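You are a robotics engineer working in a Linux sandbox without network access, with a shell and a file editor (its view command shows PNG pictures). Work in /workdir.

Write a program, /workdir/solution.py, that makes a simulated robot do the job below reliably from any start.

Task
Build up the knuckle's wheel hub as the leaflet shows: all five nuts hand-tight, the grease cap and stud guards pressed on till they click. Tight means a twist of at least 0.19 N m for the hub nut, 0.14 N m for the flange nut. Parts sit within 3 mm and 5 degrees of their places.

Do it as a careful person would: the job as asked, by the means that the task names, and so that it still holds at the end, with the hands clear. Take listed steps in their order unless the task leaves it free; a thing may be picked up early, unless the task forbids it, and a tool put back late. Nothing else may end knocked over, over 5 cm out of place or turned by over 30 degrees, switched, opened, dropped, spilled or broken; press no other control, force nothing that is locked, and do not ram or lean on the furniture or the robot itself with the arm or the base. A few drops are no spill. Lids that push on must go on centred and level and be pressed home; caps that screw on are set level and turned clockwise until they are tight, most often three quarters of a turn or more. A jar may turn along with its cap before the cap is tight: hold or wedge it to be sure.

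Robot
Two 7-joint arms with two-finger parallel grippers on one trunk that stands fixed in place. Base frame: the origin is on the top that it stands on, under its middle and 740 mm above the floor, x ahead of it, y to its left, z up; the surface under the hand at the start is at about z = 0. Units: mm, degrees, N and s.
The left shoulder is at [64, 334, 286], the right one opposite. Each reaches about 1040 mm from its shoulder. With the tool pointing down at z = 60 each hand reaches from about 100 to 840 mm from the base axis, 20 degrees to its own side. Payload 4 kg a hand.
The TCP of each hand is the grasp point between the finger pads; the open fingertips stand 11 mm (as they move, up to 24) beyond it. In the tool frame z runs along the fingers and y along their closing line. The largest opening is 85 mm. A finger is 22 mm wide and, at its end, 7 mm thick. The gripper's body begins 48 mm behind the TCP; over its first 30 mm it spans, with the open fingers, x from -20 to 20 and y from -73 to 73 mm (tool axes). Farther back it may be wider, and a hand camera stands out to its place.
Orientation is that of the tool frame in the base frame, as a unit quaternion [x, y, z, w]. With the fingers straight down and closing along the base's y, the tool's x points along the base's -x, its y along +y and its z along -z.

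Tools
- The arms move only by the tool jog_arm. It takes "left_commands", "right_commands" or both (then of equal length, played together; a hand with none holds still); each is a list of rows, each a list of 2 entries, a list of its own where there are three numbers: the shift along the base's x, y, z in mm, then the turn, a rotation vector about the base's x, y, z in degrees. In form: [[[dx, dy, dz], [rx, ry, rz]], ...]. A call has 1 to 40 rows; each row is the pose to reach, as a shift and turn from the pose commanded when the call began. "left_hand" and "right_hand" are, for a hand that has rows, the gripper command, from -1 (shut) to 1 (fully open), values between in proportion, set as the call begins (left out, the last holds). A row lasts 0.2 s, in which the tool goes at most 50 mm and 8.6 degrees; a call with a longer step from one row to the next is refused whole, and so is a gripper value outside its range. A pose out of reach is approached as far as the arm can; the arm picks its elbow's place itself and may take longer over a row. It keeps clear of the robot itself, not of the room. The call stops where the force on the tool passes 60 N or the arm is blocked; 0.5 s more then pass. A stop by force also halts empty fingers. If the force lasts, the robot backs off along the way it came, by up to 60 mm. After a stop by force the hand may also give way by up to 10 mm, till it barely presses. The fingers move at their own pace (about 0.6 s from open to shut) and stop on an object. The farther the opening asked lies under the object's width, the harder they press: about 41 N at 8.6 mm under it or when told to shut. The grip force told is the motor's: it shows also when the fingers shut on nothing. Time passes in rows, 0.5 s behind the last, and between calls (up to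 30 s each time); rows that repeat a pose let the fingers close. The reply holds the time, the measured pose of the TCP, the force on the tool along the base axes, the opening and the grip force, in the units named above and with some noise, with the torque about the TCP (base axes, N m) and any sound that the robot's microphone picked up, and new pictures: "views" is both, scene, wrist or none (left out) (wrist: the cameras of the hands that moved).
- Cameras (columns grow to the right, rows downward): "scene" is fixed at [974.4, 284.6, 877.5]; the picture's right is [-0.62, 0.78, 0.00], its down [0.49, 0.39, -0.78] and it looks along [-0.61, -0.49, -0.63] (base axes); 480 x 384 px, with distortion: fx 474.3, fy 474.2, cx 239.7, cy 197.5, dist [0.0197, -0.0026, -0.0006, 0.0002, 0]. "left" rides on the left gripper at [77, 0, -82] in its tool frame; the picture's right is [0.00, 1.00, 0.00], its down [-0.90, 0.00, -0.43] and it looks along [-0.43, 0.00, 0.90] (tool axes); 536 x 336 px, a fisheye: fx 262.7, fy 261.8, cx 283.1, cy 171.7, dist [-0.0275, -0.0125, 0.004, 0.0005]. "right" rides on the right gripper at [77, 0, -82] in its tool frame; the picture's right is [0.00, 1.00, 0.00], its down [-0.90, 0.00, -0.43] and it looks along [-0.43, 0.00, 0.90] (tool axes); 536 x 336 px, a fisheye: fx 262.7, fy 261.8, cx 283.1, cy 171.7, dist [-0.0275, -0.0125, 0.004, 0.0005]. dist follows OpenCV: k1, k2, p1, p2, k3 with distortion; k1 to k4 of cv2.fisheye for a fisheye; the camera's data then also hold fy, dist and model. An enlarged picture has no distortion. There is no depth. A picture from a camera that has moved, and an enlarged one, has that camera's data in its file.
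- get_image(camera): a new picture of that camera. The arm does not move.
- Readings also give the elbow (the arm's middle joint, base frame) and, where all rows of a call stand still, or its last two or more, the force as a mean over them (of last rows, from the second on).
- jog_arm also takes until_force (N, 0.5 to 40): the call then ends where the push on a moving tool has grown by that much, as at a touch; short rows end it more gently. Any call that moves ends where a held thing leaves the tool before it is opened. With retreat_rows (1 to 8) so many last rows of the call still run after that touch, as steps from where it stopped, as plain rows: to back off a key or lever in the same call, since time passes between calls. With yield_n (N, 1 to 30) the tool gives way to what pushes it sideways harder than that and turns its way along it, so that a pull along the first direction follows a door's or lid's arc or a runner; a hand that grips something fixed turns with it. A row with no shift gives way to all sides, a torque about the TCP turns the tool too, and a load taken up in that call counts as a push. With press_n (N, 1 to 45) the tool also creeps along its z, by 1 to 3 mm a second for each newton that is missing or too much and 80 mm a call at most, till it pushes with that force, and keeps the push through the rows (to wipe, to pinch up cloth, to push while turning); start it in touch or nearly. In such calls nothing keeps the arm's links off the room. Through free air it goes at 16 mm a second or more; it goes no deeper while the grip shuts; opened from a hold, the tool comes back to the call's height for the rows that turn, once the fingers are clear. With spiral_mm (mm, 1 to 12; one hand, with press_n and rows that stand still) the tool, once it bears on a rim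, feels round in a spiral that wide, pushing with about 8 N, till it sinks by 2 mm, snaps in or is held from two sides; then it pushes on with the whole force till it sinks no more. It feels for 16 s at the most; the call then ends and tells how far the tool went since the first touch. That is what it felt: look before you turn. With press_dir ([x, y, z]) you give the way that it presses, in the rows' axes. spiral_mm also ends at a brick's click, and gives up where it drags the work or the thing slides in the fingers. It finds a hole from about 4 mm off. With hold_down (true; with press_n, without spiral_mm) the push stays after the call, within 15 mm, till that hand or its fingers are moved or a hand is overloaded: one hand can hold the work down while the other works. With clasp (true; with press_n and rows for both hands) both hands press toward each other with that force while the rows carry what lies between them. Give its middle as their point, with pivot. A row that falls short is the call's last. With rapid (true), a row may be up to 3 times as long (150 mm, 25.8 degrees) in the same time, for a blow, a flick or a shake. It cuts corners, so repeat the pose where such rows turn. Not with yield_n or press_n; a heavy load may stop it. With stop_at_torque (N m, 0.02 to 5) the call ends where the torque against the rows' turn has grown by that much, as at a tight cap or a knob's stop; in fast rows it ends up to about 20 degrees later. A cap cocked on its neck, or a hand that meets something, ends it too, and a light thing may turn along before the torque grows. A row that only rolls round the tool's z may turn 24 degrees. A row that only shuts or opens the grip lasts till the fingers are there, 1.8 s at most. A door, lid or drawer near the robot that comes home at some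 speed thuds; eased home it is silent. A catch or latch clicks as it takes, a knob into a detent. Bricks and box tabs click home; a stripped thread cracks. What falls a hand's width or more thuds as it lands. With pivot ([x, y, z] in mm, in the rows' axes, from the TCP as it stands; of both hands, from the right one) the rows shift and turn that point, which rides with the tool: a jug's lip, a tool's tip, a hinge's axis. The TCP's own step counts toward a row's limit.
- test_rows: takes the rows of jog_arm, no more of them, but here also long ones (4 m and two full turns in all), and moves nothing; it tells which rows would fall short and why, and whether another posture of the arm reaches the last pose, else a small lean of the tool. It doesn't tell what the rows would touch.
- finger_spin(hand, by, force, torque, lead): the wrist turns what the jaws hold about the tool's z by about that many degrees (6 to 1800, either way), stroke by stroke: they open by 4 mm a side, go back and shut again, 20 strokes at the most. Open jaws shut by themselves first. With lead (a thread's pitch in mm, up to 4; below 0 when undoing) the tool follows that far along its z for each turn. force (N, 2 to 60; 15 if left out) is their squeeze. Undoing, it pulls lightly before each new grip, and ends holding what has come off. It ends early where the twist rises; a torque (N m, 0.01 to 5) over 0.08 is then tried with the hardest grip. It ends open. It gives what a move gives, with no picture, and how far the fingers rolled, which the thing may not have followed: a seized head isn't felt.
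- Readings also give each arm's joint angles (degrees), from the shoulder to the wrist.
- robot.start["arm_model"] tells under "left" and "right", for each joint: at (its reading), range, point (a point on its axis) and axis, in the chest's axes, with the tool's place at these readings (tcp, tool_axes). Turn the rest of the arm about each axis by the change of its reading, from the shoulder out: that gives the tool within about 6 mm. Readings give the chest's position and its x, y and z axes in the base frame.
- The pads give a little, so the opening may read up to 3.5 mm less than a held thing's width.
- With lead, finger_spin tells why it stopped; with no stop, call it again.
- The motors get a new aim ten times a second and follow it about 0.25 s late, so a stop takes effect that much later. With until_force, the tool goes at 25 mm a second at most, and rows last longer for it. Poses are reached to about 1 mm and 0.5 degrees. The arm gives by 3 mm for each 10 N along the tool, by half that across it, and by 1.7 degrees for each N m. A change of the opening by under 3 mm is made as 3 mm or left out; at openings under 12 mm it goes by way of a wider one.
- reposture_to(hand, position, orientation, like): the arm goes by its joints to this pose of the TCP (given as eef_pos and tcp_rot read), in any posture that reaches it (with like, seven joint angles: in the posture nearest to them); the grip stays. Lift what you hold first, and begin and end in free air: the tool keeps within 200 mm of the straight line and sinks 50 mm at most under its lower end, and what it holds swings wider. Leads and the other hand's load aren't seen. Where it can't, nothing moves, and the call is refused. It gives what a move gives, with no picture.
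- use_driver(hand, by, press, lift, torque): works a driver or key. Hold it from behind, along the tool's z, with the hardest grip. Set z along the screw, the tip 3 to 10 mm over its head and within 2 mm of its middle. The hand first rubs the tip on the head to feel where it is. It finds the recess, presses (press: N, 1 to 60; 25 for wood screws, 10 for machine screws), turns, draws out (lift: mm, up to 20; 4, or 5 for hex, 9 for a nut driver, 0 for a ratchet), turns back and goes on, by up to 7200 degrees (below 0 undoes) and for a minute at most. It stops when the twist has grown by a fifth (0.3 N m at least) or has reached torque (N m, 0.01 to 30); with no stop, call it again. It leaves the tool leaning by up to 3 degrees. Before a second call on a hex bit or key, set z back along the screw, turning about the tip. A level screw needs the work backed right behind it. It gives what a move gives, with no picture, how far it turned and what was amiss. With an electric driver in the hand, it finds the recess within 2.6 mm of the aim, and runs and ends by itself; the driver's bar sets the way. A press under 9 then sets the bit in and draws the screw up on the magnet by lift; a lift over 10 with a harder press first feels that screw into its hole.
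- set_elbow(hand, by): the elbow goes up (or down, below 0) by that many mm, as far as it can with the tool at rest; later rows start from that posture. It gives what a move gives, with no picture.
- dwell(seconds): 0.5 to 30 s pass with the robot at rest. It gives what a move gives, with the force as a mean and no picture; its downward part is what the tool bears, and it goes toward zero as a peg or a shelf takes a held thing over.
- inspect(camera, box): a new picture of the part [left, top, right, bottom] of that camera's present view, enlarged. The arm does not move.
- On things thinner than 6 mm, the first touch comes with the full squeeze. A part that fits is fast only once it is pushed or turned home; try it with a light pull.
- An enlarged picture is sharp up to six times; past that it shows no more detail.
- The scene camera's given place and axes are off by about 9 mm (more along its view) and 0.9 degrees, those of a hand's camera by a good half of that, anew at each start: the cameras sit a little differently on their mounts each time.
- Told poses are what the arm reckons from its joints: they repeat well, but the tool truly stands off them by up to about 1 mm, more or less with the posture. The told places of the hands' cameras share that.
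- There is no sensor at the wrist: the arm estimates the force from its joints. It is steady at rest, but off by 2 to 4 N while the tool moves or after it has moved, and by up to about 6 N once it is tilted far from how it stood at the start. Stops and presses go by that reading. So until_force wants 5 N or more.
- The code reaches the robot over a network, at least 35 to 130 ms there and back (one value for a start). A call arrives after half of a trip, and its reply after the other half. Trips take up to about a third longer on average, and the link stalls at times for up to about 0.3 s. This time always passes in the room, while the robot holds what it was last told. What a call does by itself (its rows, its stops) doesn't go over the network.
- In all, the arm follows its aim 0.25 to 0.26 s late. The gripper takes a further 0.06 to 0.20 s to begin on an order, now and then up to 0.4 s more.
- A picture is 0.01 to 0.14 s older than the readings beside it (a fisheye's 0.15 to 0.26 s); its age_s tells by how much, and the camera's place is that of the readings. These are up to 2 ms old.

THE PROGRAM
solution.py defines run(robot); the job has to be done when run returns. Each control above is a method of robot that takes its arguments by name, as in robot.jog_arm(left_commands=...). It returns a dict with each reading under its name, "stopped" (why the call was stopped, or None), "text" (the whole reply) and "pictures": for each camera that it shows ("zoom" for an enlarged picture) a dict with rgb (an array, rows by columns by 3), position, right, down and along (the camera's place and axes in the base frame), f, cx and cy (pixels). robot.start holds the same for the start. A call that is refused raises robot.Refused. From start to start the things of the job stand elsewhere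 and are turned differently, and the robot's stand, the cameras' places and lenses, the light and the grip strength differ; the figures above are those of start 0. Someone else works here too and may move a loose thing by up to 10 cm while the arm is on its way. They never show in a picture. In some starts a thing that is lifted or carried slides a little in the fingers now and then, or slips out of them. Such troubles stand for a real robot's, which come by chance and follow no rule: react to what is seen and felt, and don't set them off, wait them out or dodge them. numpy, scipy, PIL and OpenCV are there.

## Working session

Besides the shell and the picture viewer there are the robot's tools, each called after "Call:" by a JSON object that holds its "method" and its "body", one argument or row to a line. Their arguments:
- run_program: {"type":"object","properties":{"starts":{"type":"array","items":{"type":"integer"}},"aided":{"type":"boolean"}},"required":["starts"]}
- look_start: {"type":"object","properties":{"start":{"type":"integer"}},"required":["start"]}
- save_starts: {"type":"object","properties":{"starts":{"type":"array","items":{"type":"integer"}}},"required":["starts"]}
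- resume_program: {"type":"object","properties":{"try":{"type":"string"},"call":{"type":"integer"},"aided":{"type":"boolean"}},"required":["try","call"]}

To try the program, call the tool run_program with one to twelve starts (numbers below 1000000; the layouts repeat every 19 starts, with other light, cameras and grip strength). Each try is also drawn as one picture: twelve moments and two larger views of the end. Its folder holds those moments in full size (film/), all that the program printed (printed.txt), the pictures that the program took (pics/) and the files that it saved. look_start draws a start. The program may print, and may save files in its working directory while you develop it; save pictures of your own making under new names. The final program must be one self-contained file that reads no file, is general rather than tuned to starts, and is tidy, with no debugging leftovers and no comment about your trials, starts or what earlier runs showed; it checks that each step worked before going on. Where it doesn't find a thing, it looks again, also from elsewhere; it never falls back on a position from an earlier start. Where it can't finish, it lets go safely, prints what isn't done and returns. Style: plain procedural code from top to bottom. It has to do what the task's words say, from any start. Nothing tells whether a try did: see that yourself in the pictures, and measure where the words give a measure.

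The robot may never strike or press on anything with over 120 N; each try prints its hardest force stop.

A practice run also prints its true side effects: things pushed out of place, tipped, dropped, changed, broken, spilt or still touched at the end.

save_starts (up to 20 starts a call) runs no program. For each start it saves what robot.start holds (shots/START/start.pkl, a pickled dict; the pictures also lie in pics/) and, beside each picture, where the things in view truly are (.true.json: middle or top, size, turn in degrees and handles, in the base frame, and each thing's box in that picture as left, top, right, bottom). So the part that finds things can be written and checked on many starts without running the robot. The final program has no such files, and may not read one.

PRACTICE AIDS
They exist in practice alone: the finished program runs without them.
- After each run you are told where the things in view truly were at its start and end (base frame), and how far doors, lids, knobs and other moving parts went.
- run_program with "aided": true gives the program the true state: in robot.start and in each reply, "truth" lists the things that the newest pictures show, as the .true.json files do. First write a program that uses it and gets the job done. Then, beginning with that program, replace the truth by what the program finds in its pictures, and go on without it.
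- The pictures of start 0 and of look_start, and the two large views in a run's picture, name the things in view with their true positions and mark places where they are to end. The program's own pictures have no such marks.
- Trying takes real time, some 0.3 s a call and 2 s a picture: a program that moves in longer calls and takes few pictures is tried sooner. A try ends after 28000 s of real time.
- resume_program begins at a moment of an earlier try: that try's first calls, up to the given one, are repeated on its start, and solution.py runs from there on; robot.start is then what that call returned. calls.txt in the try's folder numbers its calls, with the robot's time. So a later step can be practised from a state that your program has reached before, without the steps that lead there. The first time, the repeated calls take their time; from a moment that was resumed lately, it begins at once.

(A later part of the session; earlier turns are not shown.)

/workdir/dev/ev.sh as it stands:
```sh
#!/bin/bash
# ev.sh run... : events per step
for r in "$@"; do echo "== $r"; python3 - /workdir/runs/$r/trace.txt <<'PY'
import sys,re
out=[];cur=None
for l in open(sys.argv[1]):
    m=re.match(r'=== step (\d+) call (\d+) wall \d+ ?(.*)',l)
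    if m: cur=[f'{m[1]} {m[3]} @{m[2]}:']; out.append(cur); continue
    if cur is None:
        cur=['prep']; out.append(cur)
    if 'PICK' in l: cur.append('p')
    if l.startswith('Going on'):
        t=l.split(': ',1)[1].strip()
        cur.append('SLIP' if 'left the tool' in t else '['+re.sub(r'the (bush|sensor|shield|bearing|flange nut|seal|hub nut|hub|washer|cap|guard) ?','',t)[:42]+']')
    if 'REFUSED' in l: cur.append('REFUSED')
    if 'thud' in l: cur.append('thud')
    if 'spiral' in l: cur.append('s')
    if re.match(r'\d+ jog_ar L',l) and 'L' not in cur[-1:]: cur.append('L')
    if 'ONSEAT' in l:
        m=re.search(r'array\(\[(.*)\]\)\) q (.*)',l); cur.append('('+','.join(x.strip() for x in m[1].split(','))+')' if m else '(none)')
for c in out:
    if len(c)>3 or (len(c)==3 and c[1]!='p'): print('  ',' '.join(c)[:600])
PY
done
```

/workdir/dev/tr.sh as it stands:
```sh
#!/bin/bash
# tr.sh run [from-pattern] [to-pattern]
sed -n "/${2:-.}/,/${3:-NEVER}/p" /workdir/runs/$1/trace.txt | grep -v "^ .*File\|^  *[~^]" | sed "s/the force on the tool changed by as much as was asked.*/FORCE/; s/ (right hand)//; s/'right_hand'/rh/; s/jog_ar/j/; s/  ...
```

Call:
{"method": "run_program", "body": {
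  "starts": [39,40,41,42,43,44,45,46,47,49,50,51],
  "aided": true
}}

```text
start 39: the program ran to its end; ended at 1981 s after 553 calls; force stops 0; side effects: none; picture: runs/022_start39/film.png
truly, at the start (base frame, mm): splash shield middle [242.0, -581.0, 8.0], turned -2.0 degrees; bearing unit middle [405.0, -465.0, 24.0], turned -82.0 degrees; grease seal middle [410.0, -659.0, 4.0], turned 4.0 degrees; wheel hub middle [408.0, -74.0, 38.0], turned 98.0 degrees; hub washer middle [215.0, 85.0, 14.0], turned 90.0 degrees; guide bush middle [485.0, -288.0, 15.0], turned -124.0 degrees; guide bush middle [80.0, -175.0, 15.0], turned 135.0 degrees; speed sensor middle [195.0, 176.0, 19.0], turned 60.0 degrees; flange nut middle [158.0, -145.0, 7.0], turned 40.0 degrees; flange nut middle [244.0, 10.0, 7.0], turned -170.0 degrees; flange nut middle [294.0, -160.0, 7.0], turned -123.0 degrees; flange nut middle [451.0, 162.0, 7.0], turned -13.0 degrees; hub nut middle [314.0, 173.0, 7.0], turned -91.0 degrees; grease cap middle [420.0, -288.0, 12.0], turned -62.0 degrees; stud guard middle [281.0, -61.0, 13.0], turned 10.0 degrees; stud guard middle [373.0, 92.0, 13.0], turned 174.0 degrees
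truly, at the end (base frame, mm): splash shield middle [299.0, -315.0, 237.0], turned 90.0 degrees; bearing unit middle [315.0, -300.0, 231.0], turned -90.0 degrees; grease seal middle [315.0, -300.0, 255.0], turned 50.0 degrees; wheel hub middle [315.0, -300.0, 250.0], turned 90.0 degrees; hub washer middle [315.0, -300.0, 277.0], turned 30.0 degrees; guide bush middle [405.0, -234.0, 220.0], turned -109.0 degrees; guide bush middle [405.0, -362.0, 220.0], turned -13.0 degrees; speed sensor middle [274.0, -213.0, 237.0], turned -41.0 degrees; flange nut middle [279.0, -257.0, 243.0], turned 55.0 degrees; flange nut middle [279.0, -343.0, 243.0], turned 92.0 degrees; flange nut middle [351.0, -257.0, 243.0], turned -142.0 degrees; flange nut middle [351.0, -343.0, 243.0], turned -94.0 degrees; hub nut middle [315.0, -300.0, 285.0], turned -168.0 degrees; grease cap middle [315.0, -300.0, 288.0], turned -62.0 degrees; stud guard middle [349.0, -265.0, 278.0], turned -19.0 degrees; stud guard middle [280.0, -265.0, 278.0], turned 100.0 degrees
finished at 1979.3 wall 2466

start 40: the program ran to its end; ended at 1887 s after 529 calls; force stops 0; side effects: none; picture: runs/022_start40/film.png
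truly, at the start (base frame, mm): splash shield middle [217.0, -626.0, 8.0], turned -30.0 degrees; bearing unit middle [310.0, -400.0, 24.0], turned -60.0 degrees; grease seal middle [396.0, -636.0, 4.0], turned -118.0 degrees; wheel hub middle [233.0, -56.0, 38.0], turned 175.0 degrees; hub washer middle [215.0, 185.0, 14.0], turned 90.0 degrees; guide bush middle [471.0, -332.0, 15.0], turned 17.0 degrees; guide bush middle [479.0, -217.0, 15.0], turned 103.0 degrees; speed sensor middle [224.0, 87.0, 8.0], turned -6.0 degrees; flange nut middle [324.0, 204.0, 7.0], turned 96.0 degrees; flange nut middle [147.0, 56.0, 7.0], turned -140.0 degrees; flange nut middle [394.0, -24.0, 7.0], turned 12.0 degrees; flange nut middle [443.0, 19.0, 7.0], turned -72.0 degrees; hub nut middle [48.0, 82.0, 7.0], turned -22.0 degrees; grease cap middle [84.0, -101.0, 12.0], turned 161.0 degrees; stud guard middle [455.0, 103.0, 13.0], turned 42.0 degrees; stud guard middle [431.0, -72.0, 13.0], turned -147.0 degrees
truly, at the end (base frame, mm): splash shield middle [299.0, -217.0, 237.0], turned 90.0 degrees; bearing unit middle [315.0, -200.0, 231.0], turned -90.0 degrees; grease seal middle [315.0, -200.0, 255.0], turned -43.0 degrees; wheel hub middle [315.0, -200.0, 250.0], turned -180.0 degrees; hub washer middle [315.0, -199.0, 277.0], turned 46.0 degrees; guide bush middle [405.0, -134.0, 220.0], turned 46.0 degrees; guide bush middle [405.0, -262.0, 220.0], turned 101.0 degrees; speed sensor middle [274.0, -113.0, 237.0], turned -65.0 degrees; flange nut middle [279.0, -243.0, 243.0], turned 13.0 degrees; flange nut middle [351.0, -157.0, 243.0], turned 95.0 degrees; flange nut middle [279.0, -157.0, 243.0], turned -47.0 degrees; flange nut middle [351.0, -243.0, 243.0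], turned -127.0 degrees; hub nut middle [315.0, -200.0, 285.0], turned -110.0 degrees; grease cap middle [315.0, -200.0, 288.0], turned 115.0 degrees; stud guard middle [350.0, -234.0, 278.0], turned -17.0 degrees; stud guard middle [281.0, -165.0, 278.0], turned -177.0 degrees
finished at 1885.5 wall 2403

start 41: the program ran to its end; ended at 1998 s after 587 calls; force stops 0; side effects: none; picture: runs/022_start41/film.png
truly, at the start (base frame, mm): splash shield middle [237.0, -557.0, 8.0], turned 13.0 degrees; bearing unit middle [437.0, -494.0, 24.0], turned 120.0 degrees; grease seal middle [380.0, -749.0, 4.0], turned 117.0 degrees; wheel hub middle [155.0, -88.0, 38.0], turned -64.0 degrees; hub washer middle [215.0, 85.0, 14.0], turned 90.0 degrees; guide bush middle [368.0, -128.0, 15.0], turned -26.0 degrees; guide bush middle [458.0, 37.0, 15.0], turned -165.0 degrees; speed sensor middle [466.0, -26.0, 19.0], turned -54.0 degrees; flange nut middle [450.0, -30.0, 7.0], turned 50.0 degrees; flange nut middle [449.0, -263.0, 7.0], turned -8.0 degrees; flange nut middle [363.0, 60.0, 7.0], turned -30.0 degrees; flange nut middle [276.0, 151.0, 7.0], turned -137.0 degrees; hub nut middle [274.0, 236.0, 7.0], turned 107.0 degrees; grease cap middle [430.0, -194.0, 12.0], turned 43.0 degrees; stud guard middle [389.0, 8.0, 13.0], turned 82.0 degrees; stud guard middle [358.0, 185.0, 13.0], turned 176.0 degrees
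truly, at the end (base frame, mm): splash shield middle [298.0, -316.0, 237.0], turned 90.0 degrees; bearing unit middle [315.0, -300.0, 231.0], turned 90.0 degrees; grease seal middle [316.0, -300.0, 255.0], turned 177.0 degrees; wheel hub middle [315.0, -300.0, 250.0], turned -90.0 degrees; hub washer middle [315.0, -300.0, 277.0], turned 30.0 degrees; guide bush middle [405.0, -362.0, 220.0], turned -58.0 degrees; guide bush middle [405.0, -234.0, 220.0], turned 163.0 degrees; speed sensor middle [274.0, -213.0, 237.0], turned -127.0 degrees; flange nut middle [351.0, -343.0, 243.0], turned -3.0 degrees; flange nut middle [351.0, -257.0, 243.0], turned 34.0 degrees; flange nut middle [279.0, -257.0, 243.0], turned -122.0 degrees; flange nut middle [279.0, -343.0, 243.0], turned 151.0 degrees; hub nut middle [315.0, -300.0, 285.0], turned 25.0 degrees; grease cap middle [315.0, -300.0, 288.0], turned 12.0 degrees; stud guard middle [350.0, -334.0, 278.0], turned -78.0 degrees; stud guard middle [280.0, -265.0, 280.0], turned 72.0 degrees
finished at 1997.1 wall 2622

start 42: the program ran to its end; ended at 1995 s after 618 calls; force stops 0; side effects: none; picture: runs/022_start42/film.png
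truly, at the start (base frame, mm): splash shield middle [217.0, -525.0, 8.0], turned -178.0 degrees; bearing unit middle [408.0, -538.0, 24.0], turned -10.0 degrees; grease seal middle [254.0, -824.0, 4.0], turned 84.0 degrees; wheel hub middle [155.0, -77.0, 38.0], turned -7.0 degrees; hub washer middle [215.0, 85.0, 14.0], turned 90.0 degrees; guide bush middle [415.0, -398.0, 15.0], turned 55.0 degrees; guide bush middle [432.0, -247.0, 15.0], turned 112.0 degrees; speed sensor middle [176.0, 80.0, 19.0], turned -168.0 degrees; flange nut middle [330.0, 176.0, 7.0], turned -127.0 degrees; flange nut middle [301.0, 105.0, 7.0], turned 1.0 degrees; flange nut middle [404.0, -135.0, 7.0], turned -180.0 degrees; flange nut middle [144.0, 7.0, 7.0], turned -119.0 degrees; hub nut middle [192.0, 20.0, 7.0], turned -29.0 degrees; grease cap middle [129.0, 137.0, 12.0], turned 36.0 degrees; stud guard middle [381.0, -2.0, 13.0], turned 29.0 degrees; stud guard middle [393.0, -47.0, 13.0], turned 64.0 degrees
truly, at the end (base frame, mm): splash shield middle [299.0, -315.0, 237.0], turned 90.0 degrees; bearing unit middle [315.0, -300.0, 231.0], turned 90.0 degrees; grease seal middle [315.0, -300.0, 255.0], turned 159.0 degrees; wheel hub middle [315.0, -300.0, 250.0], turned -90.0 degrees; hub washer middle [316.0, -300.0, 277.0], turned 30.0 degrees; guide bush middle [405.0, -362.0, 220.0], turned 56.0 degrees; guide bush middle [405.0, -234.0, 220.0], turned 126.0 degrees; speed sensor middle [274.0, -213.0, 237.0], turned 145.0 degrees; flange nut middle [279.0, -343.0, 243.0], turned 153.0 degrees; flange nut middle [279.0, -257.0, 243.0], turned -63.0 degrees; flange nut middle [351.0, -343.0, 243.0], turned 160.0 degrees; flange nut middle [351.0, -257.0, 243.0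], turned 152.0 degrees; hub nut middle [315.0, -300.0, 285.0], turned -111.0 degrees; grease cap middle [315.0, -300.0, 288.0], turned -39.0 degrees; stud guard middle [350.0, -265.0, 278.0], turned -9.0 degrees; stud guard middle [350.0, -335.0, 278.0], turned 135.0 degrees
finished at 1993.7 wall 2501

start 43: the program ran to its end; ended at 1824 s after 518 calls; force stops 0; side effects: none; picture: runs/022_start43/film.png
truly, at the start (base frame, mm): splash shield middle [187.0, -693.0, 8.0], turned -6.0 degrees; bearing unit middle [353.0, -647.0, 24.0], turned -97.0 degrees; grease seal middle [241.0, -545.0, 4.0], turned -72.0 degrees; wheel hub middle [130.0, -139.0, 38.0], turned -159.0 degrees; hub washer middle [215.0, 85.0, 14.0], turned 90.0 degrees; guide bush middle [440.0, 167.0, 15.0], turned -62.0 degrees; guide bush middle [469.0, -143.0, 15.0], turned 118.0 degrees; speed sensor middle [494.0, 7.0, 19.0], turned -141.0 degrees; flange nut middle [198.0, 196.0, 7.0], turned -108.0 degrees; flange nut middle [259.0, 39.0, 7.0], turned 71.0 degrees; flange nut middle [378.0, 60.0, 7.0], turned 10.0 degrees; flange nut middle [416.0, -314.0, 7.0], turned -169.0 degrees; hub nut middle [273.0, -144.0, 7.0], turned -32.0 degrees; grease cap middle [423.0, -28.0, 12.0], turned -119.0 degrees; stud guard middle [166.0, 46.0, 13.0], turned -98.0 degrees; stud guard middle [395.0, -140.0, 13.0], turned 101.0 degrees
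truly, at the end (base frame, mm): splash shield middle [298.0, -316.0, 237.0], turned 90.0 degrees; bearing unit middle [315.0, -300.0, 231.0], turned -90.0 degrees; grease seal middle [315.0, -300.0, 255.0], turned -11.0 degrees; wheel hub middle [315.0, -300.0, 250.0], turned -180.0 degrees; hub washer middle [315.0, -300.0, 277.0], turned 30.0 degrees; guide bush middle [405.0, -362.0, 220.0], turned -123.0 degrees; guide bush middle [405.0, -234.0, 220.0], turned 105.0 degrees; speed sensor middle [274.0, -213.0, 237.0], turned -55.0 degrees; flange nut middle [351.0, -343.0, 243.0], turned 131.0 degrees; flange nut middle [279.0, -257.0, 243.0], turned 27.0 degrees; flange nut middle [279.0, -343.0, 243.0], turned -29.0 degrees; flange nut middle [351.0, -257.0, 243.0], turned -127.0 degrees; hub nut middle [315.0, -300.0, 285.0], turned -92.0 degrees; grease cap middle [315.0, -300.0, 288.0], turned -150.0 degrees; stud guard middle [350.0, -335.0, 278.0], turned -170.0 degrees; stud guard middle [281.0, -266.0, 278.0], turned 104.0 degrees
finished at 1822.6 wall 2308

start 44: the program ran to its end; ended at 1870 s after 524 calls; force stops 0; side effects: none; picture: runs/022_start44/film.png
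truly, at the start (base frame, mm): splash shield middle [217.0, -703.0, 8.0], turned -74.0 degrees; bearing unit middle [419.0, -533.0, 24.0], turned 117.0 degrees; grease seal middle [466.0, -699.0, 4.0], turned 128.0 degrees; wheel hub middle [215.0, -65.0, 42.0], turned 90.0 degrees; hub washer middle [215.0, 85.0, 14.0], turned 90.0 degrees; guide bush middle [91.0, -11.0, 15.0], turned -142.0 degrees; guide bush middle [423.0, -285.0, 15.0], turned -59.0 degrees; speed sensor middle [130.0, -127.0, 19.0], turned 178.0 degrees; flange nut middle [181.0, -163.0, 7.0], turned 113.0 degrees; flange nut middle [354.0, 169.0, 7.0], turned 26.0 degrees; flange nut middle [434.0, -231.0, 7.0], turned -117.0 degrees; flange nut middle [496.0, -240.0, 7.0], turned -155.0 degrees; hub nut middle [414.0, 116.0, 7.0], turned -122.0 degrees; grease cap middle [408.0, -44.0, 12.0], turned 21.0 degrees; stud guard middle [442.0, -368.0, 13.0], turned 137.0 degrees; stud guard middle [459.0, -164.0, 13.0], turned -102.0 degrees
truly, at the end (base frame, mm): splash shield middle [299.0, -316.0, 237.0], turned 90.0 degrees; bearing unit middle [315.0, -300.0, 231.0], turned 90.0 degrees; grease seal middle [316.0, -300.0, 255.0], turned 174.0 degrees; wheel hub middle [315.0, -300.0, 250.0], turned 0.0 degrees; hub washer middle [315.0, -300.0, 277.0], turned 30.0 degrees; guide bush middle [405.0, -362.0, 220.0], turned 129.0 degrees; guide bush middle [405.0, -234.0, 220.0], turned -73.0 degrees; speed sensor middle [274.0, -213.0, 237.0], turned 96.0 degrees; flange nut middle [279.0, -343.0, 243.0], turned -91.0 degrees; flange nut middle [351.0, -343.0, 243.0], turned -51.0 degrees; flange nut middle [351.0, -257.0, 243.0], turned -147.0 degrees; flange nut middle [279.0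, -257.0, 243.0], turned -167.0 degrees; hub nut middle [315.0, -300.0, 285.0], turned 174.0 degrees; grease cap middle [315.0, -300.0, 288.0], turned -8.0 degrees; stud guard middle [350.0, -265.0, 278.0], turned -179.0 degrees; stud guard middle [280.0, -266.0, 278.0], turned -131.0 degrees
finished at 1868.8 wall 2383

start 45: the program ran to its end; ended at 2032 s after 642 calls; force stops 0; side effects: none; picture: runs/022_start45/film.png
truly, at the start (base frame, mm): splash shield middle [307.0, -697.0, 8.0], turned 30.0 degrees; bearing unit middle [235.0, -472.0, 24.0], turned 32.0 degrees; grease seal middle [366.0, -509.0, 4.0], turned 168.0 degrees; wheel hub middle [108.0, -138.0, 38.0], turned 58.0 degrees; hub washer middle [215.0, 85.0, 14.0], turned 90.0 degrees; guide bush middle [462.0, -317.0, 15.0], turned 97.0 degrees; guide bush middle [256.0, -128.0, 15.0], turned 103.0 degrees; speed sensor middle [486.0, 11.0, 19.0], turned 171.0 degrees; flange nut middle [457.0, -402.0, 7.0], turned 164.0 degrees; flange nut middle [437.0, -104.0, 7.0], turned -48.0 degrees; flange nut middle [462.0, -245.0, 7.0], turned -146.0 degrees; flange nut middle [374.0, -153.0, 7.0], turned 106.0 degrees; hub nut middle [402.0, 160.0, 7.0], turned -145.0 degrees; grease cap middle [144.0, 5.0, 12.0], turned -1.0 degrees; stud guard middle [248.0, 9.0, 13.0], turned 66.0 degrees; stud guard middle [469.0, -189.0, 13.0], turned -15.0 degrees
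truly, at the end (base frame, mm): splash shield middle [300.0, -315.0, 237.0], turned 90.0 degrees; bearing unit middle [315.0, -300.0, 231.0], turned 90.0 degrees; grease seal middle [315.0, -300.0, 255.0], turned -162.0 degrees; wheel hub middle [315.0, -300.0, 250.0], turned 0.0 degrees; hub washer middle [315.0, -300.0, 277.0], turned 29.0 degrees; guide bush middle [405.0, -234.0, 220.0], turned 114.0 degrees; guide bush middle [405.0, -362.0, 220.0], turned 61.0 degrees; speed sensor middle [274.0, -213.0, 237.0], turned -107.0 degrees; flange nut middle [279.0, -257.0, 243.0], turned -109.0 degrees; flange nut middle [279.0, -343.0, 243.0], turned -90.0 degrees; flange nut middle [351.0, -343.0, 243.0], turned 176.0 degrees; flange nut middle [351.0, -257.0, 243.0], turned 63.0 degrees; hub nut middle [315.0, -300.0, 285.0], turned 146.0 degrees; grease cap middle [315.0, -300.0, 288.0], turned -46.0 degrees; stud guard middle [350.0, -335.0, 278.0], turned 35.0 degrees; stud guard middle [349.0, -265.0, 278.0], turned 0.0 degrees
finished at 2030.7 wall 2714

start 46: the program ran to its end; ended at 1874 s after 543 calls; force stops 0; side effects: none; picture: runs/022_start46/film.png
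truly, at the start (base frame, mm): splash shield middle [173.0, -528.0, 8.0], turned 146.0 degrees; bearing unit middle [433.0, -414.0, 24.0], turned -72.0 degrees; grease seal middle [448.0, -559.0, 4.0], turned -64.0 degrees; wheel hub middle [263.0, -30.0, 38.0], turned -52.0 degrees; hub washer middle [215.0, 135.0, 14.0], turned 90.0 degrees; guide bush middle [293.0, 166.0, 15.0], turned -140.0 degrees; guide bush middle [381.0, 142.0, 15.0], turned -5.0 degrees; speed sensor middle [183.0, -275.0, 29.0], turned -55.0 degrees; flange nut middle [391.0, 42.0, 7.0], turned 24.0 degrees; flange nut middle [469.0, -208.0, 7.0], turned -61.0 degrees; flange nut middle [459.0, -138.0, 7.0], turned -115.0 degrees; flange nut middle [470.0, 134.0, 7.0], turned -114.0 degrees; hub nut middle [97.0, 236.0, 7.0], turned 171.0 degrees; grease cap middle [381.0, 254.0, 12.0], turned -72.0 degrees; stud guard middle [56.0, -101.0, 13.0], turned -88.0 degrees; stud guard middle [450.0, 10.0, 13.0], turned -96.0 degrees
truly, at the end (base frame, mm): splash shield middle [298.0, -266.0, 237.0], turned 89.0 degrees; bearing unit middle [315.0, -250.0, 231.0], turned -91.0 degrees; grease seal middle [316.0, -250.0, 255.0], turned -19.0 degrees; wheel hub middle [315.0, -250.0, 250.0], turned -90.0 degrees; hub washer middle [315.0, -250.0, 277.0], turned 30.0 degrees; guide bush middle [405.0, -312.0, 220.0], turned 159.0 degrees; guide bush middle [405.0, -184.0, 220.0], turned -35.0 degrees; speed sensor middle [274.0, -163.0, 237.0], turned 136.0 degrees; flange nut middle [351.0, -207.0, 243.0], turned -27.0 degrees; flange nut middle [351.0, -293.0, 243.0], turned -152.0 degrees; flange nut middle [279.0, -293.0, 243.0], turned -138.0 degrees; flange nut middle [279.0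, -207.0, 243.0], turned 146.0 degrees; hub nut middle [315.0, -250.0, 285.0], turned 70.0 degrees; grease cap middle [315.0, -250.0, 288.0], turned -117.0 degrees; stud guard middle [280.0, -216.0, 278.0], turned -112.0 degrees; stud guard middle [280.0, -285.0, 278.0], turned -118.0 degrees
finished at 1872.8 wall 2391

start 47: the program ran to its end; ended at 2218 s after 693 calls; force stops 0; side effects: none; picture: runs/022_start47/film.png
truly, at the start (base frame, mm): splash shield middle [159.0, -603.0, 8.0], turned -69.0 degrees; bearing unit middle [438.0, -487.0, 24.0], turned 114.0 degrees; grease seal middle [407.0, -620.0, 4.0], turned -104.0 degrees; wheel hub middle [226.0, -140.0, 36.0], turned 22.0 degrees; hub washer middle [215.0, 85.0, 14.0], turned 90.0 degrees; guide bush middle [475.0, -77.0, 15.0], turned 52.0 degrees; guide bush middle [57.0, -239.0, 15.0], turned -178.0 degrees; speed sensor middle [173.0, -221.0, 29.0], turned -165.0 degrees; flange nut middle [403.0, 5.0, 7.0], turned 91.0 degrees; flange nut middle [25.0, -141.0, 7.0], turned 39.0 degrees; flange nut middle [414.0, -274.0, 7.0], turned -102.0 degrees; flange nut middle [425.0, -53.0, 7.0], turned 155.0 degrees; hub nut middle [302.0, 193.0, 7.0], turned -173.0 degrees; grease cap middle [307.0, 90.0, 12.0], turned -56.0 degrees; stud guard middle [388.0, 127.0, 13.0], turned 44.0 degrees; stud guard middle [431.0, -233.0, 13.0], turned -82.0 degrees
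truly, at the end (base frame, mm): splash shield middle [299.0, -315.0, 237.0], turned 90.0 degrees; bearing unit middle [315.0, -300.0, 231.0], turned 89.0 degrees; grease seal middle [315.0, -300.0, 255.0], turned -59.0 degrees; wheel hub middle [315.0, -300.0, 250.0], turned -180.0 degrees; hub washer middle [316.0, -300.0, 277.0], turned -70.0 degrees; guide bush middle [405.0, -362.0, 220.0], turned 8.0 degrees; guide bush middle [405.0, -234.0, 220.0], turned 165.0 degrees; speed sensor middle [274.0, -213.0, 237.0], turned 36.0 degrees; flange nut middle [279.0, -343.0, 243.0], turned 28.0 degrees; flange nut middle [351.0, -257.0, 243.0], turned -7.0 degrees; flange nut middle [351.0, -343.0, 243.0], turned -153.0 degrees; flange nut middle [279.0, -257.0, 243.0], turned 144.0 degrees; hub nut middle [315.0, -300.0, 285.0], turned 115.0 degrees; grease cap middle [315.0, -300.0, 288.0], turned -101.0 degrees; stud guard middle [281.0, -335.0, 278.0], turned 17.0 degrees; stud guard middle [350.0, -265.0, 278.0], turned -51.0 degrees
finished at 2216.7 wall 2844

start 49: the program ran to its end; ended at 1960 s after 552 calls; force stops 0; side effects: none; picture: runs/022_start49/film.png
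truly, at the start (base frame, mm): splash shield middle [178.0, -582.0, 8.0], turned -83.0 degrees; bearing unit middle [375.0, -564.0, 24.0], turned -172.0 degrees; grease seal middle [416.0, -712.0, 4.0], turned -168.0 degrees; wheel hub middle [273.0, -127.0, 36.0], turned 49.0 degrees; hub washer middle [215.0, 85.0, 14.0], turned 90.0 degrees; guide bush middle [475.0, -37.0, 15.0], turned 87.0 degrees; guide bush middle [384.0, 8.0, 15.0], turned -15.0 degrees; speed sensor middle [267.0, -20.0, 8.0], turned 153.0 degrees; flange nut middle [105.0, -89.0, 7.0], turned 52.0 degrees; flange nut middle [365.0, 242.0, 7.0], turned 62.0 degrees; flange nut middle [288.0, 152.0, 7.0], turned -128.0 degrees; flange nut middle [286.0, 41.0, 7.0], turned 126.0 degrees; hub nut middle [195.0, 170.0, 7.0], turned -158.0 degrees; grease cap middle [412.0, 77.0, 12.0], turned -25.0 degrees; stud guard middle [459.0, -166.0, 13.0], turned -147.0 degrees; stud guard middle [421.0, -257.0, 13.0], turned -73.0 degrees
truly, at the end (base frame, mm): splash shield middle [300.0, -317.0, 237.0], turned 90.0 degrees; bearing unit middle [315.0, -300.0, 231.0], turned -90.0 degrees; grease seal middle [315.0, -300.0, 255.0], turned -114.0 degrees; wheel hub middle [315.0, -300.0, 250.0], turned -92.0 degrees; hub washer middle [315.0, -300.0, 277.0], turned 31.0 degrees; guide bush middle [405.0, -362.0, 220.0], turned 41.0 degrees; guide bush middle [405.0, -234.0, 220.0], turned -47.0 degrees; speed sensor middle [274.0, -213.0, 237.0], turned 42.0 degrees; flange nut middle [351.0, -257.0, 243.0], turned -8.0 degrees; flange nut middle [351.0, -343.0, 243.0], turned -48.0 degrees; flange nut middle [279.0, -343.0, 243.0], turned 151.0 degrees; flange nut middle [279.0, -257.0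, 243.0], turned 71.0 degrees; hub nut middle [315.0, -300.0, 285.0], turned 119.0 degrees; grease cap middle [315.0, -300.0, 288.0], turned -67.0 degrees; stud guard middle [279.0, -333.0, 278.0], turned -150.0 degrees; stud guard middle [282.0, -264.0, 278.0], turned 56.0 degrees
finished at 1958.5 wall 2460

start 50: the program ran to its end; ended at 330 s after 160 calls; force stops 0; side effects: none; picture: runs/022_start50/film.png
truly, at the start (base frame, mm): splash shield middle [225.0, -552.0, 8.0], turned 124.0 degrees; bearing unit middle [432.0, -491.0, 24.0], turned 41.0 degrees; grease seal middle [444.0, -682.0, 4.0], turned 132.0 degrees; wheel hub middle [219.0, 34.0, 34.0], turned 108.0 degrees; hub washer middle [215.0, 85.0, 14.0], turned 90.0 degrees; guide bush middle [354.0, -136.0, 15.0], turned 124.0 degrees; guide bush middle [144.0, 149.0, 15.0], turned -73.0 degrees; speed sensor middle [205.0, -283.0, 29.0], turned -10.0 degrees; flange nut middle [154.0, -112.0, 7.0], turned -106.0 degrees; flange nut middle [346.0, 178.0, 7.0], turned 4.0 degrees; flange nut middle [431.0, -366.0, 7.0], turned 138.0 degrees; flange nut middle [468.0, -273.0, 7.0], turned -92.0 degrees; hub nut middle [399.0, 77.0, 7.0], turned 106.0 degrees; grease cap middle [480.0, -108.0, 12.0], turned -148.0 degrees; stud guard middle [455.0, -196.0, 13.0], turned 44.0 degrees; stud guard middle [394.0, -185.0, 13.0], turned 124.0 degrees
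truly, at the end (base frame, mm): splash shield middle [225.0, -552.0, 8.0], turned 124.0 degrees; bearing unit middle [432.0, -491.0, 24.0], turned 41.0 degrees; grease seal middle [444.0, -682.0, 4.0], turned 132.0 degrees; wheel hub middle [219.0, 34.0, 34.0], turned 108.0 degrees; hub washer middle [215.0, 85.0, 14.0], turned 90.0 degrees; guide bush middle [422.0, 256.0, 9.0], turned 173.0 degrees; guide bush middle [405.0, -234.0, 220.0], turned -133.0 degrees; speed sensor middle [205.0, -283.0, 29.0], turned -10.0 degrees; flange nut middle [154.0, -112.0, 7.0], turned -106.0 degrees; flange nut middle [346.0, 178.0, 7.0], turned 4.0 degrees; flange nut middle [431.0, -366.0, 7.0], turned 138.0 degrees; flange nut middle [468.0, -273.0, 7.0], turned -92.0 degrees; hub nut middle [399.0, 77.0, 7.0], turned 106.0 degrees; grease cap middle [480.0, -108.0, 12.0], turned -148.0 degrees; stud guard middle [455.0, -196.0, 13.0], turned 44.0 degrees; stud guard middle [394.0, -185.0, 13.0], turned 124.0 degrees
^^^^
  File "solution.py", line 1568, in install
    raise RuntimeError(f'the {kind} could not be fitted')
RuntimeError: the bush could not be fitted

failed in step bush 327.8

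start 51: the program ran to its end; ended at 1851 s after 536 calls; force stops 0; side effects: none; picture: runs/022_start51/film.png
truly, at the start (base frame, mm): splash shield middle [225.0, -696.0, 8.0], turned -62.0 degrees; bearing unit middle [435.0, -463.0, 24.0], turned 180.0 degrees; grease seal middle [417.0, -355.0, 4.0], turned -177.0 degrees; wheel hub middle [165.0, -96.0, 38.0], turned -60.0 degrees; hub washer middle [215.0, 85.0, 14.0], turned 90.0 degrees; guide bush middle [190.0, 12.0, 15.0], turned 7.0 degrees; guide bush middle [481.0, 33.0, 15.0], turned -176.0 degrees; speed sensor middle [392.0, -195.0, 19.0], turned -62.0 degrees; flange nut middle [277.0, 22.0, 7.0], turned -117.0 degrees; flange nut middle [483.0, -33.0, 7.0], turned -121.0 degrees; flange nut middle [119.0, 69.0, 7.0], turned -130.0 degrees; flange nut middle [381.0, 154.0, 7.0], turned -11.0 degrees; hub nut middle [381.0, -97.0, 7.0], turned 75.0 degrees; grease cap middle [422.0, 73.0, 12.0], turned 60.0 degrees; stud guard middle [323.0, -142.0, 13.0], turned -55.0 degrees; stud guard middle [424.0, -56.0, 13.0], turned 173.0 degrees
truly, at the end (base frame, mm): splash shield middle [299.0, -315.0, 237.0], turned 90.0 degrees; bearing unit middle [315.0, -300.0, 231.0], turned -89.0 degrees; grease seal middle [315.0, -300.0, 255.0], turned -162.0 degrees; wheel hub middle [315.0, -300.0, 250.0], turned -90.0 degrees; hub washer middle [315.0, -300.0, 277.0], turned 30.0 degrees; guide bush middle [405.0, -234.0, 220.0], turned -38.0 degrees; guide bush middle [405.0, -362.0, 220.0], turned 139.0 degrees; speed sensor middle [274.0, -213.0, 237.0], turned -145.0 degrees; flange nut middle [279.0, -257.0, 243.0], turned 166.0 degrees; flange nut middle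 [351.0, -343.0, 243.0], turned 176.0 degrees; flange nut middle [351.0, -257.0, 243.0], turned 141.0 degrees; flange nut middle [279.0, -343.0, 243.0], turned -90.0 degrees; hub nut middle [315.0, -300.0, 285.0], turned 29.0 degrees; grease cap middle [315.0, -300.0, 288.0], turned 16.0 degrees; stud guard middle [350.0, -265.0, 278.0], turned -87.0 degrees; stud guard middle [281.0, -265.0, 278.0], turned 111.0 degrees
finished at 1849.4 wall 2446
```

```bash
cd /workdir; for s in 39 40 41 42 43 44 45 46 47 49 50 51; do dev/ev.sh 022_start$s | grep -v "nut @[0-9]*: p s ([^)]*) ([^)]*)$" ; done | cut -c1-420
```

```text
== 022_start39
   2 sensor @95: p p [is no longer where it was] p p [is no longer where it was] p (-0.8,2.,4.7)
   4 bearing @169: p s s (0.2,0.4,0.6)
   13 cap @429: (0.9,0.5,0.1) p (-1.1,0.6,0.8)
   17 guard @520: p s s (0.3,0.8,2.4)
== 022_start40
   2 sensor @95: p s (-1.3,2.9,4.4)
   3 shield @117: p s s (1.4,0.9,0.4)
   12 hub nut @367: p [is not in the fingers] p s (7.1,1.5,0.1) (-2.2,2.1,0.3)
   13 cap @414: (1.8,1.2,1.1) p (-0.9,0.2,0.7)
   16 guard @480: p s (0.2,1.,2.6)
   17 guard @504: p s (-0.4,0.5,2.3)
== 022_start41
   2 sensor @95: p s (-0.6,2.3,4.6)
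   13 cap @381: (0.9,0.4,0.4) p (-0.6,0.3,0.4)
   15 guard @427: p s (2.5,0.7,2.5)
   17 guard @472: p p [is no longer where it was] p s s s [does not go onto its seat] (none) p (none) p (none) p s (0.6,0.8,2.5)
== 022_start42
   2 sensor @97: p s (0.4,3.6,4.6)
   4 bearing @141: p s (-0.3,0.1,0.4)
   8 flange nut @269: p [is no longer where it was] p s (10.,0.8,1.) (-0.1,0.9,0.8)
   13 cap @497: (1.,0.8,0.2) p (-0.5,0.6,0.6)
   14 guard @522: p s (0.9,0.9,2.4)
   16 guard @568: p s (0.9,0.4,2.3)
   17 guard @593: p s (0.7,1.2,2.5)
== 022_start43
   2 sensor @95: p [is no longer where it was] p s (-0.5,3.,4.7)
   3 shield @120: p s (1.9,0.5,0.3)
   13 cap @402: (1.2,0.8,0.1) p (-1.,0.3,0.6)
   14 guard @426: p s (2.2,0.7,2.6)
== 022_start44
   2 sensor @98: p s (0.2,2.5,4.5)
   3 shield @121: p s (2.6,0.4,0.4)
   4 bearing @146: p s (0.3,0.7,0.7)
   13 cap @404: (1.3,0.9,0.2) p (-1.1,1.1,0.6)
   14 guard @428: p s (1.4,0.9,2.8)
   15 guard @452: p s (0.2,0.3,2.3)
   17 guard @499: p s (1.9,1.4,0.2)
== 022_start45
   2 sensor @96: p [is no longer where it was] p s (-0.,2.4,4.6)
   3 shield @124: p [is not in the fingers] p (1.9,0.7,0.1)
   13 cap @404: (1.3,0.9,0.1) p (-0.6,1.4,0.8)
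   16 guard @470: p [has slipped out] p thud s (0.5,1.7,4.3)
   17 guard @601: p s s (2.9,0.1,2.8)
== 022_start46
   3 shield @116: p s (1.4,0.5,0.4)
   4 bearing @146: p [is not in the fingers] p s (-0.5,0.5,0.8)
   5 flange nut @187: p [is no longer where it was] p [is no longer where it was] p s (10.1,0.5,0.8) (2.4,0.4,1.4)
   13 cap @422: (0.9,0.5,0.3) p (-1.1,1.2,0.9)
   14 guard @446: p s (0.2,1.7,2.4)
   16 guard @492: p s (0.9,0.9,2.7)
   17 guard @516: p s (-0.9,2.1,2.5)
== 022_start47
   3 shield @115: p [does not sit in the fingers as it should] (none) p (2.3,0.8,0.3)
   5 flange nut @179: p [is not in the fingers] p s (10.,0.2,0.9) (1.5,0.4,1.1)
   10 hub @344: p p (1.2,0.7,0.2)
   11 washer @380: p thud SLIP (none) p [is not in the fingers] (none) p [is not in the fingers] (none) p [is not in the fingers] (none) p [is not in the fingers] (none) p [is not in the fingers] (none) p [is not in the fingers] (none) p (1.1,0.3,0.2)
   13 cap @561: (1.9,0.7,0.2) p (-0.2,1.1,0.6)
   14 guard @585: p s (1.2,0.6,2.5)
   15 guard @609: p s (1.5,0.9,2.8)
   16 guard @633: p s s (0.7,1.6,2.7)
   17 guard @667: p s (0.8,0.7,2.5)
== 022_start49
   2 sensor @96: p p (-0.5,2.3,4.7)
   3 shield @128: p s s (1.4,1.3,0.3)
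   9 seal @318: p [is not in the fingers] p (-0.1,0.7,0.3)
   10 hub @349: p p (1.,1.,0.3)
   13 cap @434: (-0.1,0.5,0.3) p (-1.,0.4,0.6)
   14 guard @459: p s (0.5,0.9,2.7)
   16 guard @505: p s (1.3,1.3,2.7)
== 022_start50
   1 bush @76: p SLIP p [does not lie as it seemed] p p p SLIP p [stopped in row 26 (right hand): the arm wa] [stopped in row 3 (right hand): the arm was] [stopped in row 3 (right hand): the arm was] [stopped in row 3 (right hand): the arm was] [stopped in row 2 (right hand): the arm was] [stopped in row 2 (right hand): the arm was] [stopped in row 2 (right hand): the arm was] [stopped in row 2 (right hand): the arm 
== 022_start51
   8 flange nut @286: p [is no longer where it was] p s (11.1,0.5,1.) (-2.3,1.4,0.7)
   13 cap @416: (0.4,0.7,0.) p (-0.9,0.4,0.5)
   14 guard @440: p s (0.8,1.5,2.4)
   15 guard @464: p s (0.9,0.6,2.6)
   17 guard @511: p s (3.,0.6,2.6)
```

```bash
cd /workdir; dev/tr.sh 022_start50 "=== step 0" | grep -v "look$" | cut -c1-160 | head -90
```

```text
=== step 0 call 57 wall 175 bush
58 j 3 t118 [313.1 -11.8 430.2] F [-0.9 0.3 -0.7] op 85.2 0 q3 -6 
 PICK bush [143.2 149.5 0.3] yaw -0.0 axis [-0. 0.] tilt 0 slant 0 askew 0
59 j 4 t121 [250.7 99.8 429.1] F [-0.7 0. 0.3] op 85.2 0 q3 -4 
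60 j 16 {rh: -0.29} t124 [162.4 142.7 134.9] F [0. -1.8 0.3] op 30.0 0 q3 -7 
62 j 5 t127 [142.5 148.2 66.] F [-0.9 0.9 1.1] op 30.0 0 q3 -7 
63 j 3 {'until_force': 14} t129 [142.9 148.1 44.8] F [-0.8 0.1 1.] op 30.0 0 q3 -6 
64 j 1 {rh: -1.0} t130 [142.9 148.2 45.] F [-0.7 0.1 1.1] op 19.7 35 q3 -6 
65 j 3 t131 [143.2 147.9 75.9] F [-1.1 -1.5 0.] op 19.7 34 q3 -7 
 INHAND bush shift [-0. 0. -0.] turn [0.1 -0.1 0.] rel [-172. 447.4 31.4] yaw -0.1 axis [0. 0.1] q 0.76
67 j 30 t138 [403.7 -234. 279.5] F [-1.2 0.2 0.5] op 19.7 35 q3 12 
 TRUTH guide bush [405.0, -234.0, 249.0] -132.0 0 [234.0, 264.0]
 INHAND bush shift [0.1 -0. 0.] turn [0. 0.1 -0.] rel [89.3 66.3 234.9] yaw -59.5 axis [0.2 -0.2] q 0.76
69 j 2 t139 [403.7 -234. 279.2] F [-0.9 0. 0.7] op 19.7 35 q3 12 
70 j 9 {'until_force': 10} t142 [404.2 -233.8 250.2] F [-3.3 -0.2 8.] op 19.7 35 q3 16 
 TRUTH guide bush [405.0, -234.0, 220.0] -133.0 0 [205.0, 235.0]
 INHAND bush shift [0.2 0. 0.1] turn [-0. 0.5 0.] rel [90.1 66.5 205.6] yaw -60.0 axis [-0.4 -0.3] q 0.68
72 j 1 {rh: -0.34} t143 [404.1 -233.9 250.1] F [-1.6 -0.1 1.2] op 28.8 0 q3 16 
73 j 8 t145 [403.7 -233.7 426.9] F [-0.7 -0.8 -0.8] op 28.8 0 q3 15 
74 repost 0 t147 [456.8 -240.1 429.8] F [-0.3 -0.5 0.9] op 28.8 0 q3 0 
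75 j 4 t148 [401.8 -241.3 345.1] F [0.4 -0.2 -1.2] op 28.8 0 q3 0 
 TRUTH guide bush [405.0, -234.0, 220.0] -133.0 0 [205.0, 235.0]
 ONSEAT bush ('[89.3 66.2 205.5] yaw 0.0 axis [0.8 0.]', array([0.5, 0.7, 0.8])) q 0.84
=== step 1 call 76 wall 213 bush
77 j 3 t150 [457.5 -239.9 430.8] F [-2. -0.4 -1.3] op 28.8 0 q3 0 
 PICK bush [352.8 -139.5 0.2] yaw -0.0 axis [0. -0.] tilt 0 slant 15 askew 15
78 j 7 t153 [411.6 -80.2 430.2] F [-1.8 -0.3 0.4] op 28.8 0 q3 -13 
79 j 15 {rh: -0.29} t157 [365.4 -127.9 137.5] F [-1. -0.4 0.4] op 28.8 0 q3 -12 
 NEW guard [396.9 -124.5 25.] tilt 180 s 1.57
81 j 5 t161 [354.1 -134.5 67.3] F [-2.2 1.3 -0.1] op 28.8 0 q3 -10 
82 j 3 {'until_force': 14} t162 [354.7 -133.8 46.8] F [-1.8 -0.7 -0.6] op 28.8 0 q3 -9 
83 j 1 {rh: -1.0} t163 [354.7 -133.9 46.8] F [-1.8 -0.9 -0.2] op 19.7 35 q3 -9 
84 j 3 t165 [354.5 -133.5 77.4] F [-1.5 -1.4 -1.3] op 0.0 27 q3 -10 stopped in row 3: the held thing left the tool
Going on after trouble with the bush: stopped in row 3: the held thing left the tool; the commanded pose is now the measured one
85 j 18 t169 [392.5 -96.4 430.5] F [-1.2 -0.5 0.4] op 0.0 28 q3 -14 
86 repost 0 t171 [313.5 -11.3 430.3] F [-0.7 -0.4 0.8] op 0.0 28 q3 -2 
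87 j 4 t172 [300.3 -90.4 359.8] F [-2.5 0.2 0.7] op 0.0 28 q3 -2 
 TRUTH guide bush [361.0, -142.0, 9.0] 82.0 77 [-6.0, 23.0]
 NEW bush [351.4 -130.5 5.6] tilt 77 s 1.68
 PICK bush [351.4 -130.5 5.6] yaw -58.6 axis [31.9 -45.9] tilt 77 slant 45 askew 120
89 j 3 t177 [313.9 -10.7 430.2] F [-1.1 0. -2.2] op 0.0 28 q3 -3 
90 j 19 t181 [305.1 68.8 430.1] F [-1. -0.9 0.4] op 0.0 28 q3 18 
91 j 19 {rh: -0.29} t185 [355. -111.7 114.2] F [-1.6 1.4 -0.6] op 30.0 0 q3 24 
 TRUTH guide bush [361.0, -142.0, 9.0] 82.0 77 [-6.0, 23.0]
 NEW guard [397.4 -125. -0.] tilt 0 s 1.61
Going on after trouble with the bush: the bush does not lie as it seemed
93 j 18 t191 [305.1 69.3 431.] F [-1.9 -0.5 -0.1] op 30.0 0 q3 18 
94 repost 0 t199 [320. 33.2 429.6] F [-0.9 -0.9 -1.1] op 30.0 0 q3 -2 
95 j 5 t201 [321.1 -47.3 336.9] F [-1.3 1.1 -0.4] op 30.0 0 q3 -1 
 TRUTH guide bush [361.0, -142.0, 9.0] 82.0 77 [-6.0, 23.0]
97 j 4 t205 [319.6 34.2 430.] F [-0.8 0.9 0.1] op 30.0 0 q3 -3 
98 j 12 t208 [353.2 -81.2 430.2] F [-1. -0.2 0.6] op 30.0 0 q3 10 
99 j 4 t210 [299.6 -90.3 360.5] F [-0.6 0.5 1.3] op 30.0 0 q3 9 
 TRUTH guide bush [361.0, -142.0, 9.0] 82.0 77 [-6.0, 23.0]
 NEW hub nut [396.6 77. -0.4] tilt 0 s 1.56
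101 j 3 t213 [353.3 -81.1 430.4] F [0.3 -0.9 -1.8] op 30.0 0 q3 14 
 PICK guard [395.6 -125.4 -0.] yaw -0.0 axis [-0. 0.] tilt 0 slant 0 askew 0
102 repost 0 t218 [395.2 -125.5 429.7] F [-1.1 0.2 0.8] op 30.0 0 q3 0 
103 j 15 {rh: -0.36} t221 [395.6 -125.2 123.1] F [-1.5 0. 0.] op 26.9 0 q3 -2 
 TRUTH guide bush [361.0, -142.0, 9.0] 82.0 77 [-6.0, 23.0]
105 j 5 t224 [396.8 -124.2 48.7] F [-1.9 -0.4 -0.2] op 26.9 0 q3 -1 
106 j 3 {'until_force': 14} t226 [396. -124.8 27.8] F [-2.2 0.1 0.4] op 26.9 0 q3 -1 
107 j 1 {rh: -1.0} t227 [396. -124.8 27.9] F [-2.1 0.2 0.4] op 16.8 35 q3 -1 
108 j 3 t228 [396.6 -123.9 58.9] F [-1.7 -0.7 -1.] op 16.8 35 q3 -1 
 TRUTH guide bush [361.0, -142.0, 9.0] 82.0 77 [-6.0, 23.0]
 INHAND guard shift [-0.4 0. 0.3] turn [-0.1 -3.7 -0.2] rel [82.3 176.4 32.] yaw -0.4 axis [2.9 1.7] q 0.76
110 j 7 t230 [433.6 -11.5 56.5] F [-2.1 0.2 -0.5] op 16.8 35 q3 0 
111 j 8 {'until_force': 8} t233 [433.4 -10.6 28.] F [-1.2 -0.4 0.5] op 16.8 35 q3 0 stopped in row 8: FORCE
112 j 1 {rh: -0.41} t234 [433.4 -10.7 27.8] F [-0.7 -0.6 0.2] op 24.7 0 q3 0 
113 j 21 t238 [415.1 -22.4 430.6] F [0.3 -0.2 -1.6] op 24.7 0 q3 -1 
 PICK bush [350.7 -130.4 5.3] yaw -61.6 axis [32.5 -45.6] tilt 78 slant 50 askew 125
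114 j 12 t243 [289.6 80. 430.4] F [-0.8 0.1 -0.3] op 24.7 0 q3 10 
115 j 20 {rh: -0.29} t247 [352.7 -111.6 108.4] F [-2.4 1.9 -0.9] op 30.0 0 q3 19 
 TRUTH guide bush [361.0, -142.0, 9.0] 82.0 77 [-6.0, 23.0]
117 j 6 t250 [362.6 -142.1 49.2] F [-1.7 0.6 -0.5] op 30.0 0 q3 21 
118 j 3 {'until_force': 14} t251 [363.2 -142.4 29.2] F [-0.3 1. 0.6] op 30.0 0 q3 21 
119 j 1 {rh: -1.0} t252 [363.2 -142.4 29.4] F [-0.2 1.1 0.9] op 19.9 35 q3 21 
120 j 3 t254 [363.3 -142.3 59.4] F [-1.2 0.4 -1.5] op 19.9 35 q3 22 
 TRUTH guide bush [359.0, -144.0, 39.0] 121.0 78 [26.0, 52.0]
 INHAND bush shift [0.3 -1.3 0.1] turn [-0.1 -0.5 3.6] rel [35.4 168.8 35.8] yaw -54.2 axis [30.1 -47.1] q 0.80
122 j 19 t258 [413.1 240.8 59.7] F [-0.1 -0.3 -2.1] op 19.9 35 q3 18 
123 j 8 {'until_force': 8} t261 [412.2 240.7 29.] F [-1.8 -1.1 3.1] op 19.9 34 q3 18 
124 j 1 {rh: -0.34} t262 [412.2 240.9 27.] F [-0.6 -0.2 -0.6] op 28.8 0 q3 18 
125 j 26 t267 [251.3 98.7 430.1] F [-1.2 -1.5 -1.] op 28.8 0 q3 4 
 PICK bush [396.8 247.3 4.9] yaw 12.4 axis [48.6 -27.8] tilt 78 slant 38 askew 40
126 j 5 t270 [410.7 -16.5 430.7] F [-1.6 -0.3 -0.4] op 28.8 0 q3 7 
127 j 19 {rh: -0.29} t275 [421.9 196.2 102.6] F [-0.7 -0.1 0.4] op 28.8 0 q3 -4 
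 TRUTH guide bush [411.0, 241.0, 8.0] -167.0 78 [-6.0, 23.0]
129 j 5 t277 [427.3 230.2 46.8] F [-1.3 0.4 0.2] op 28.8 0 q3 -8 
130 j 3 {'until_force': 14} t279 [428.2 229.2 26.6] F [-1.1 -0.5 1.4] op 28.8 0 q3 -8 
```

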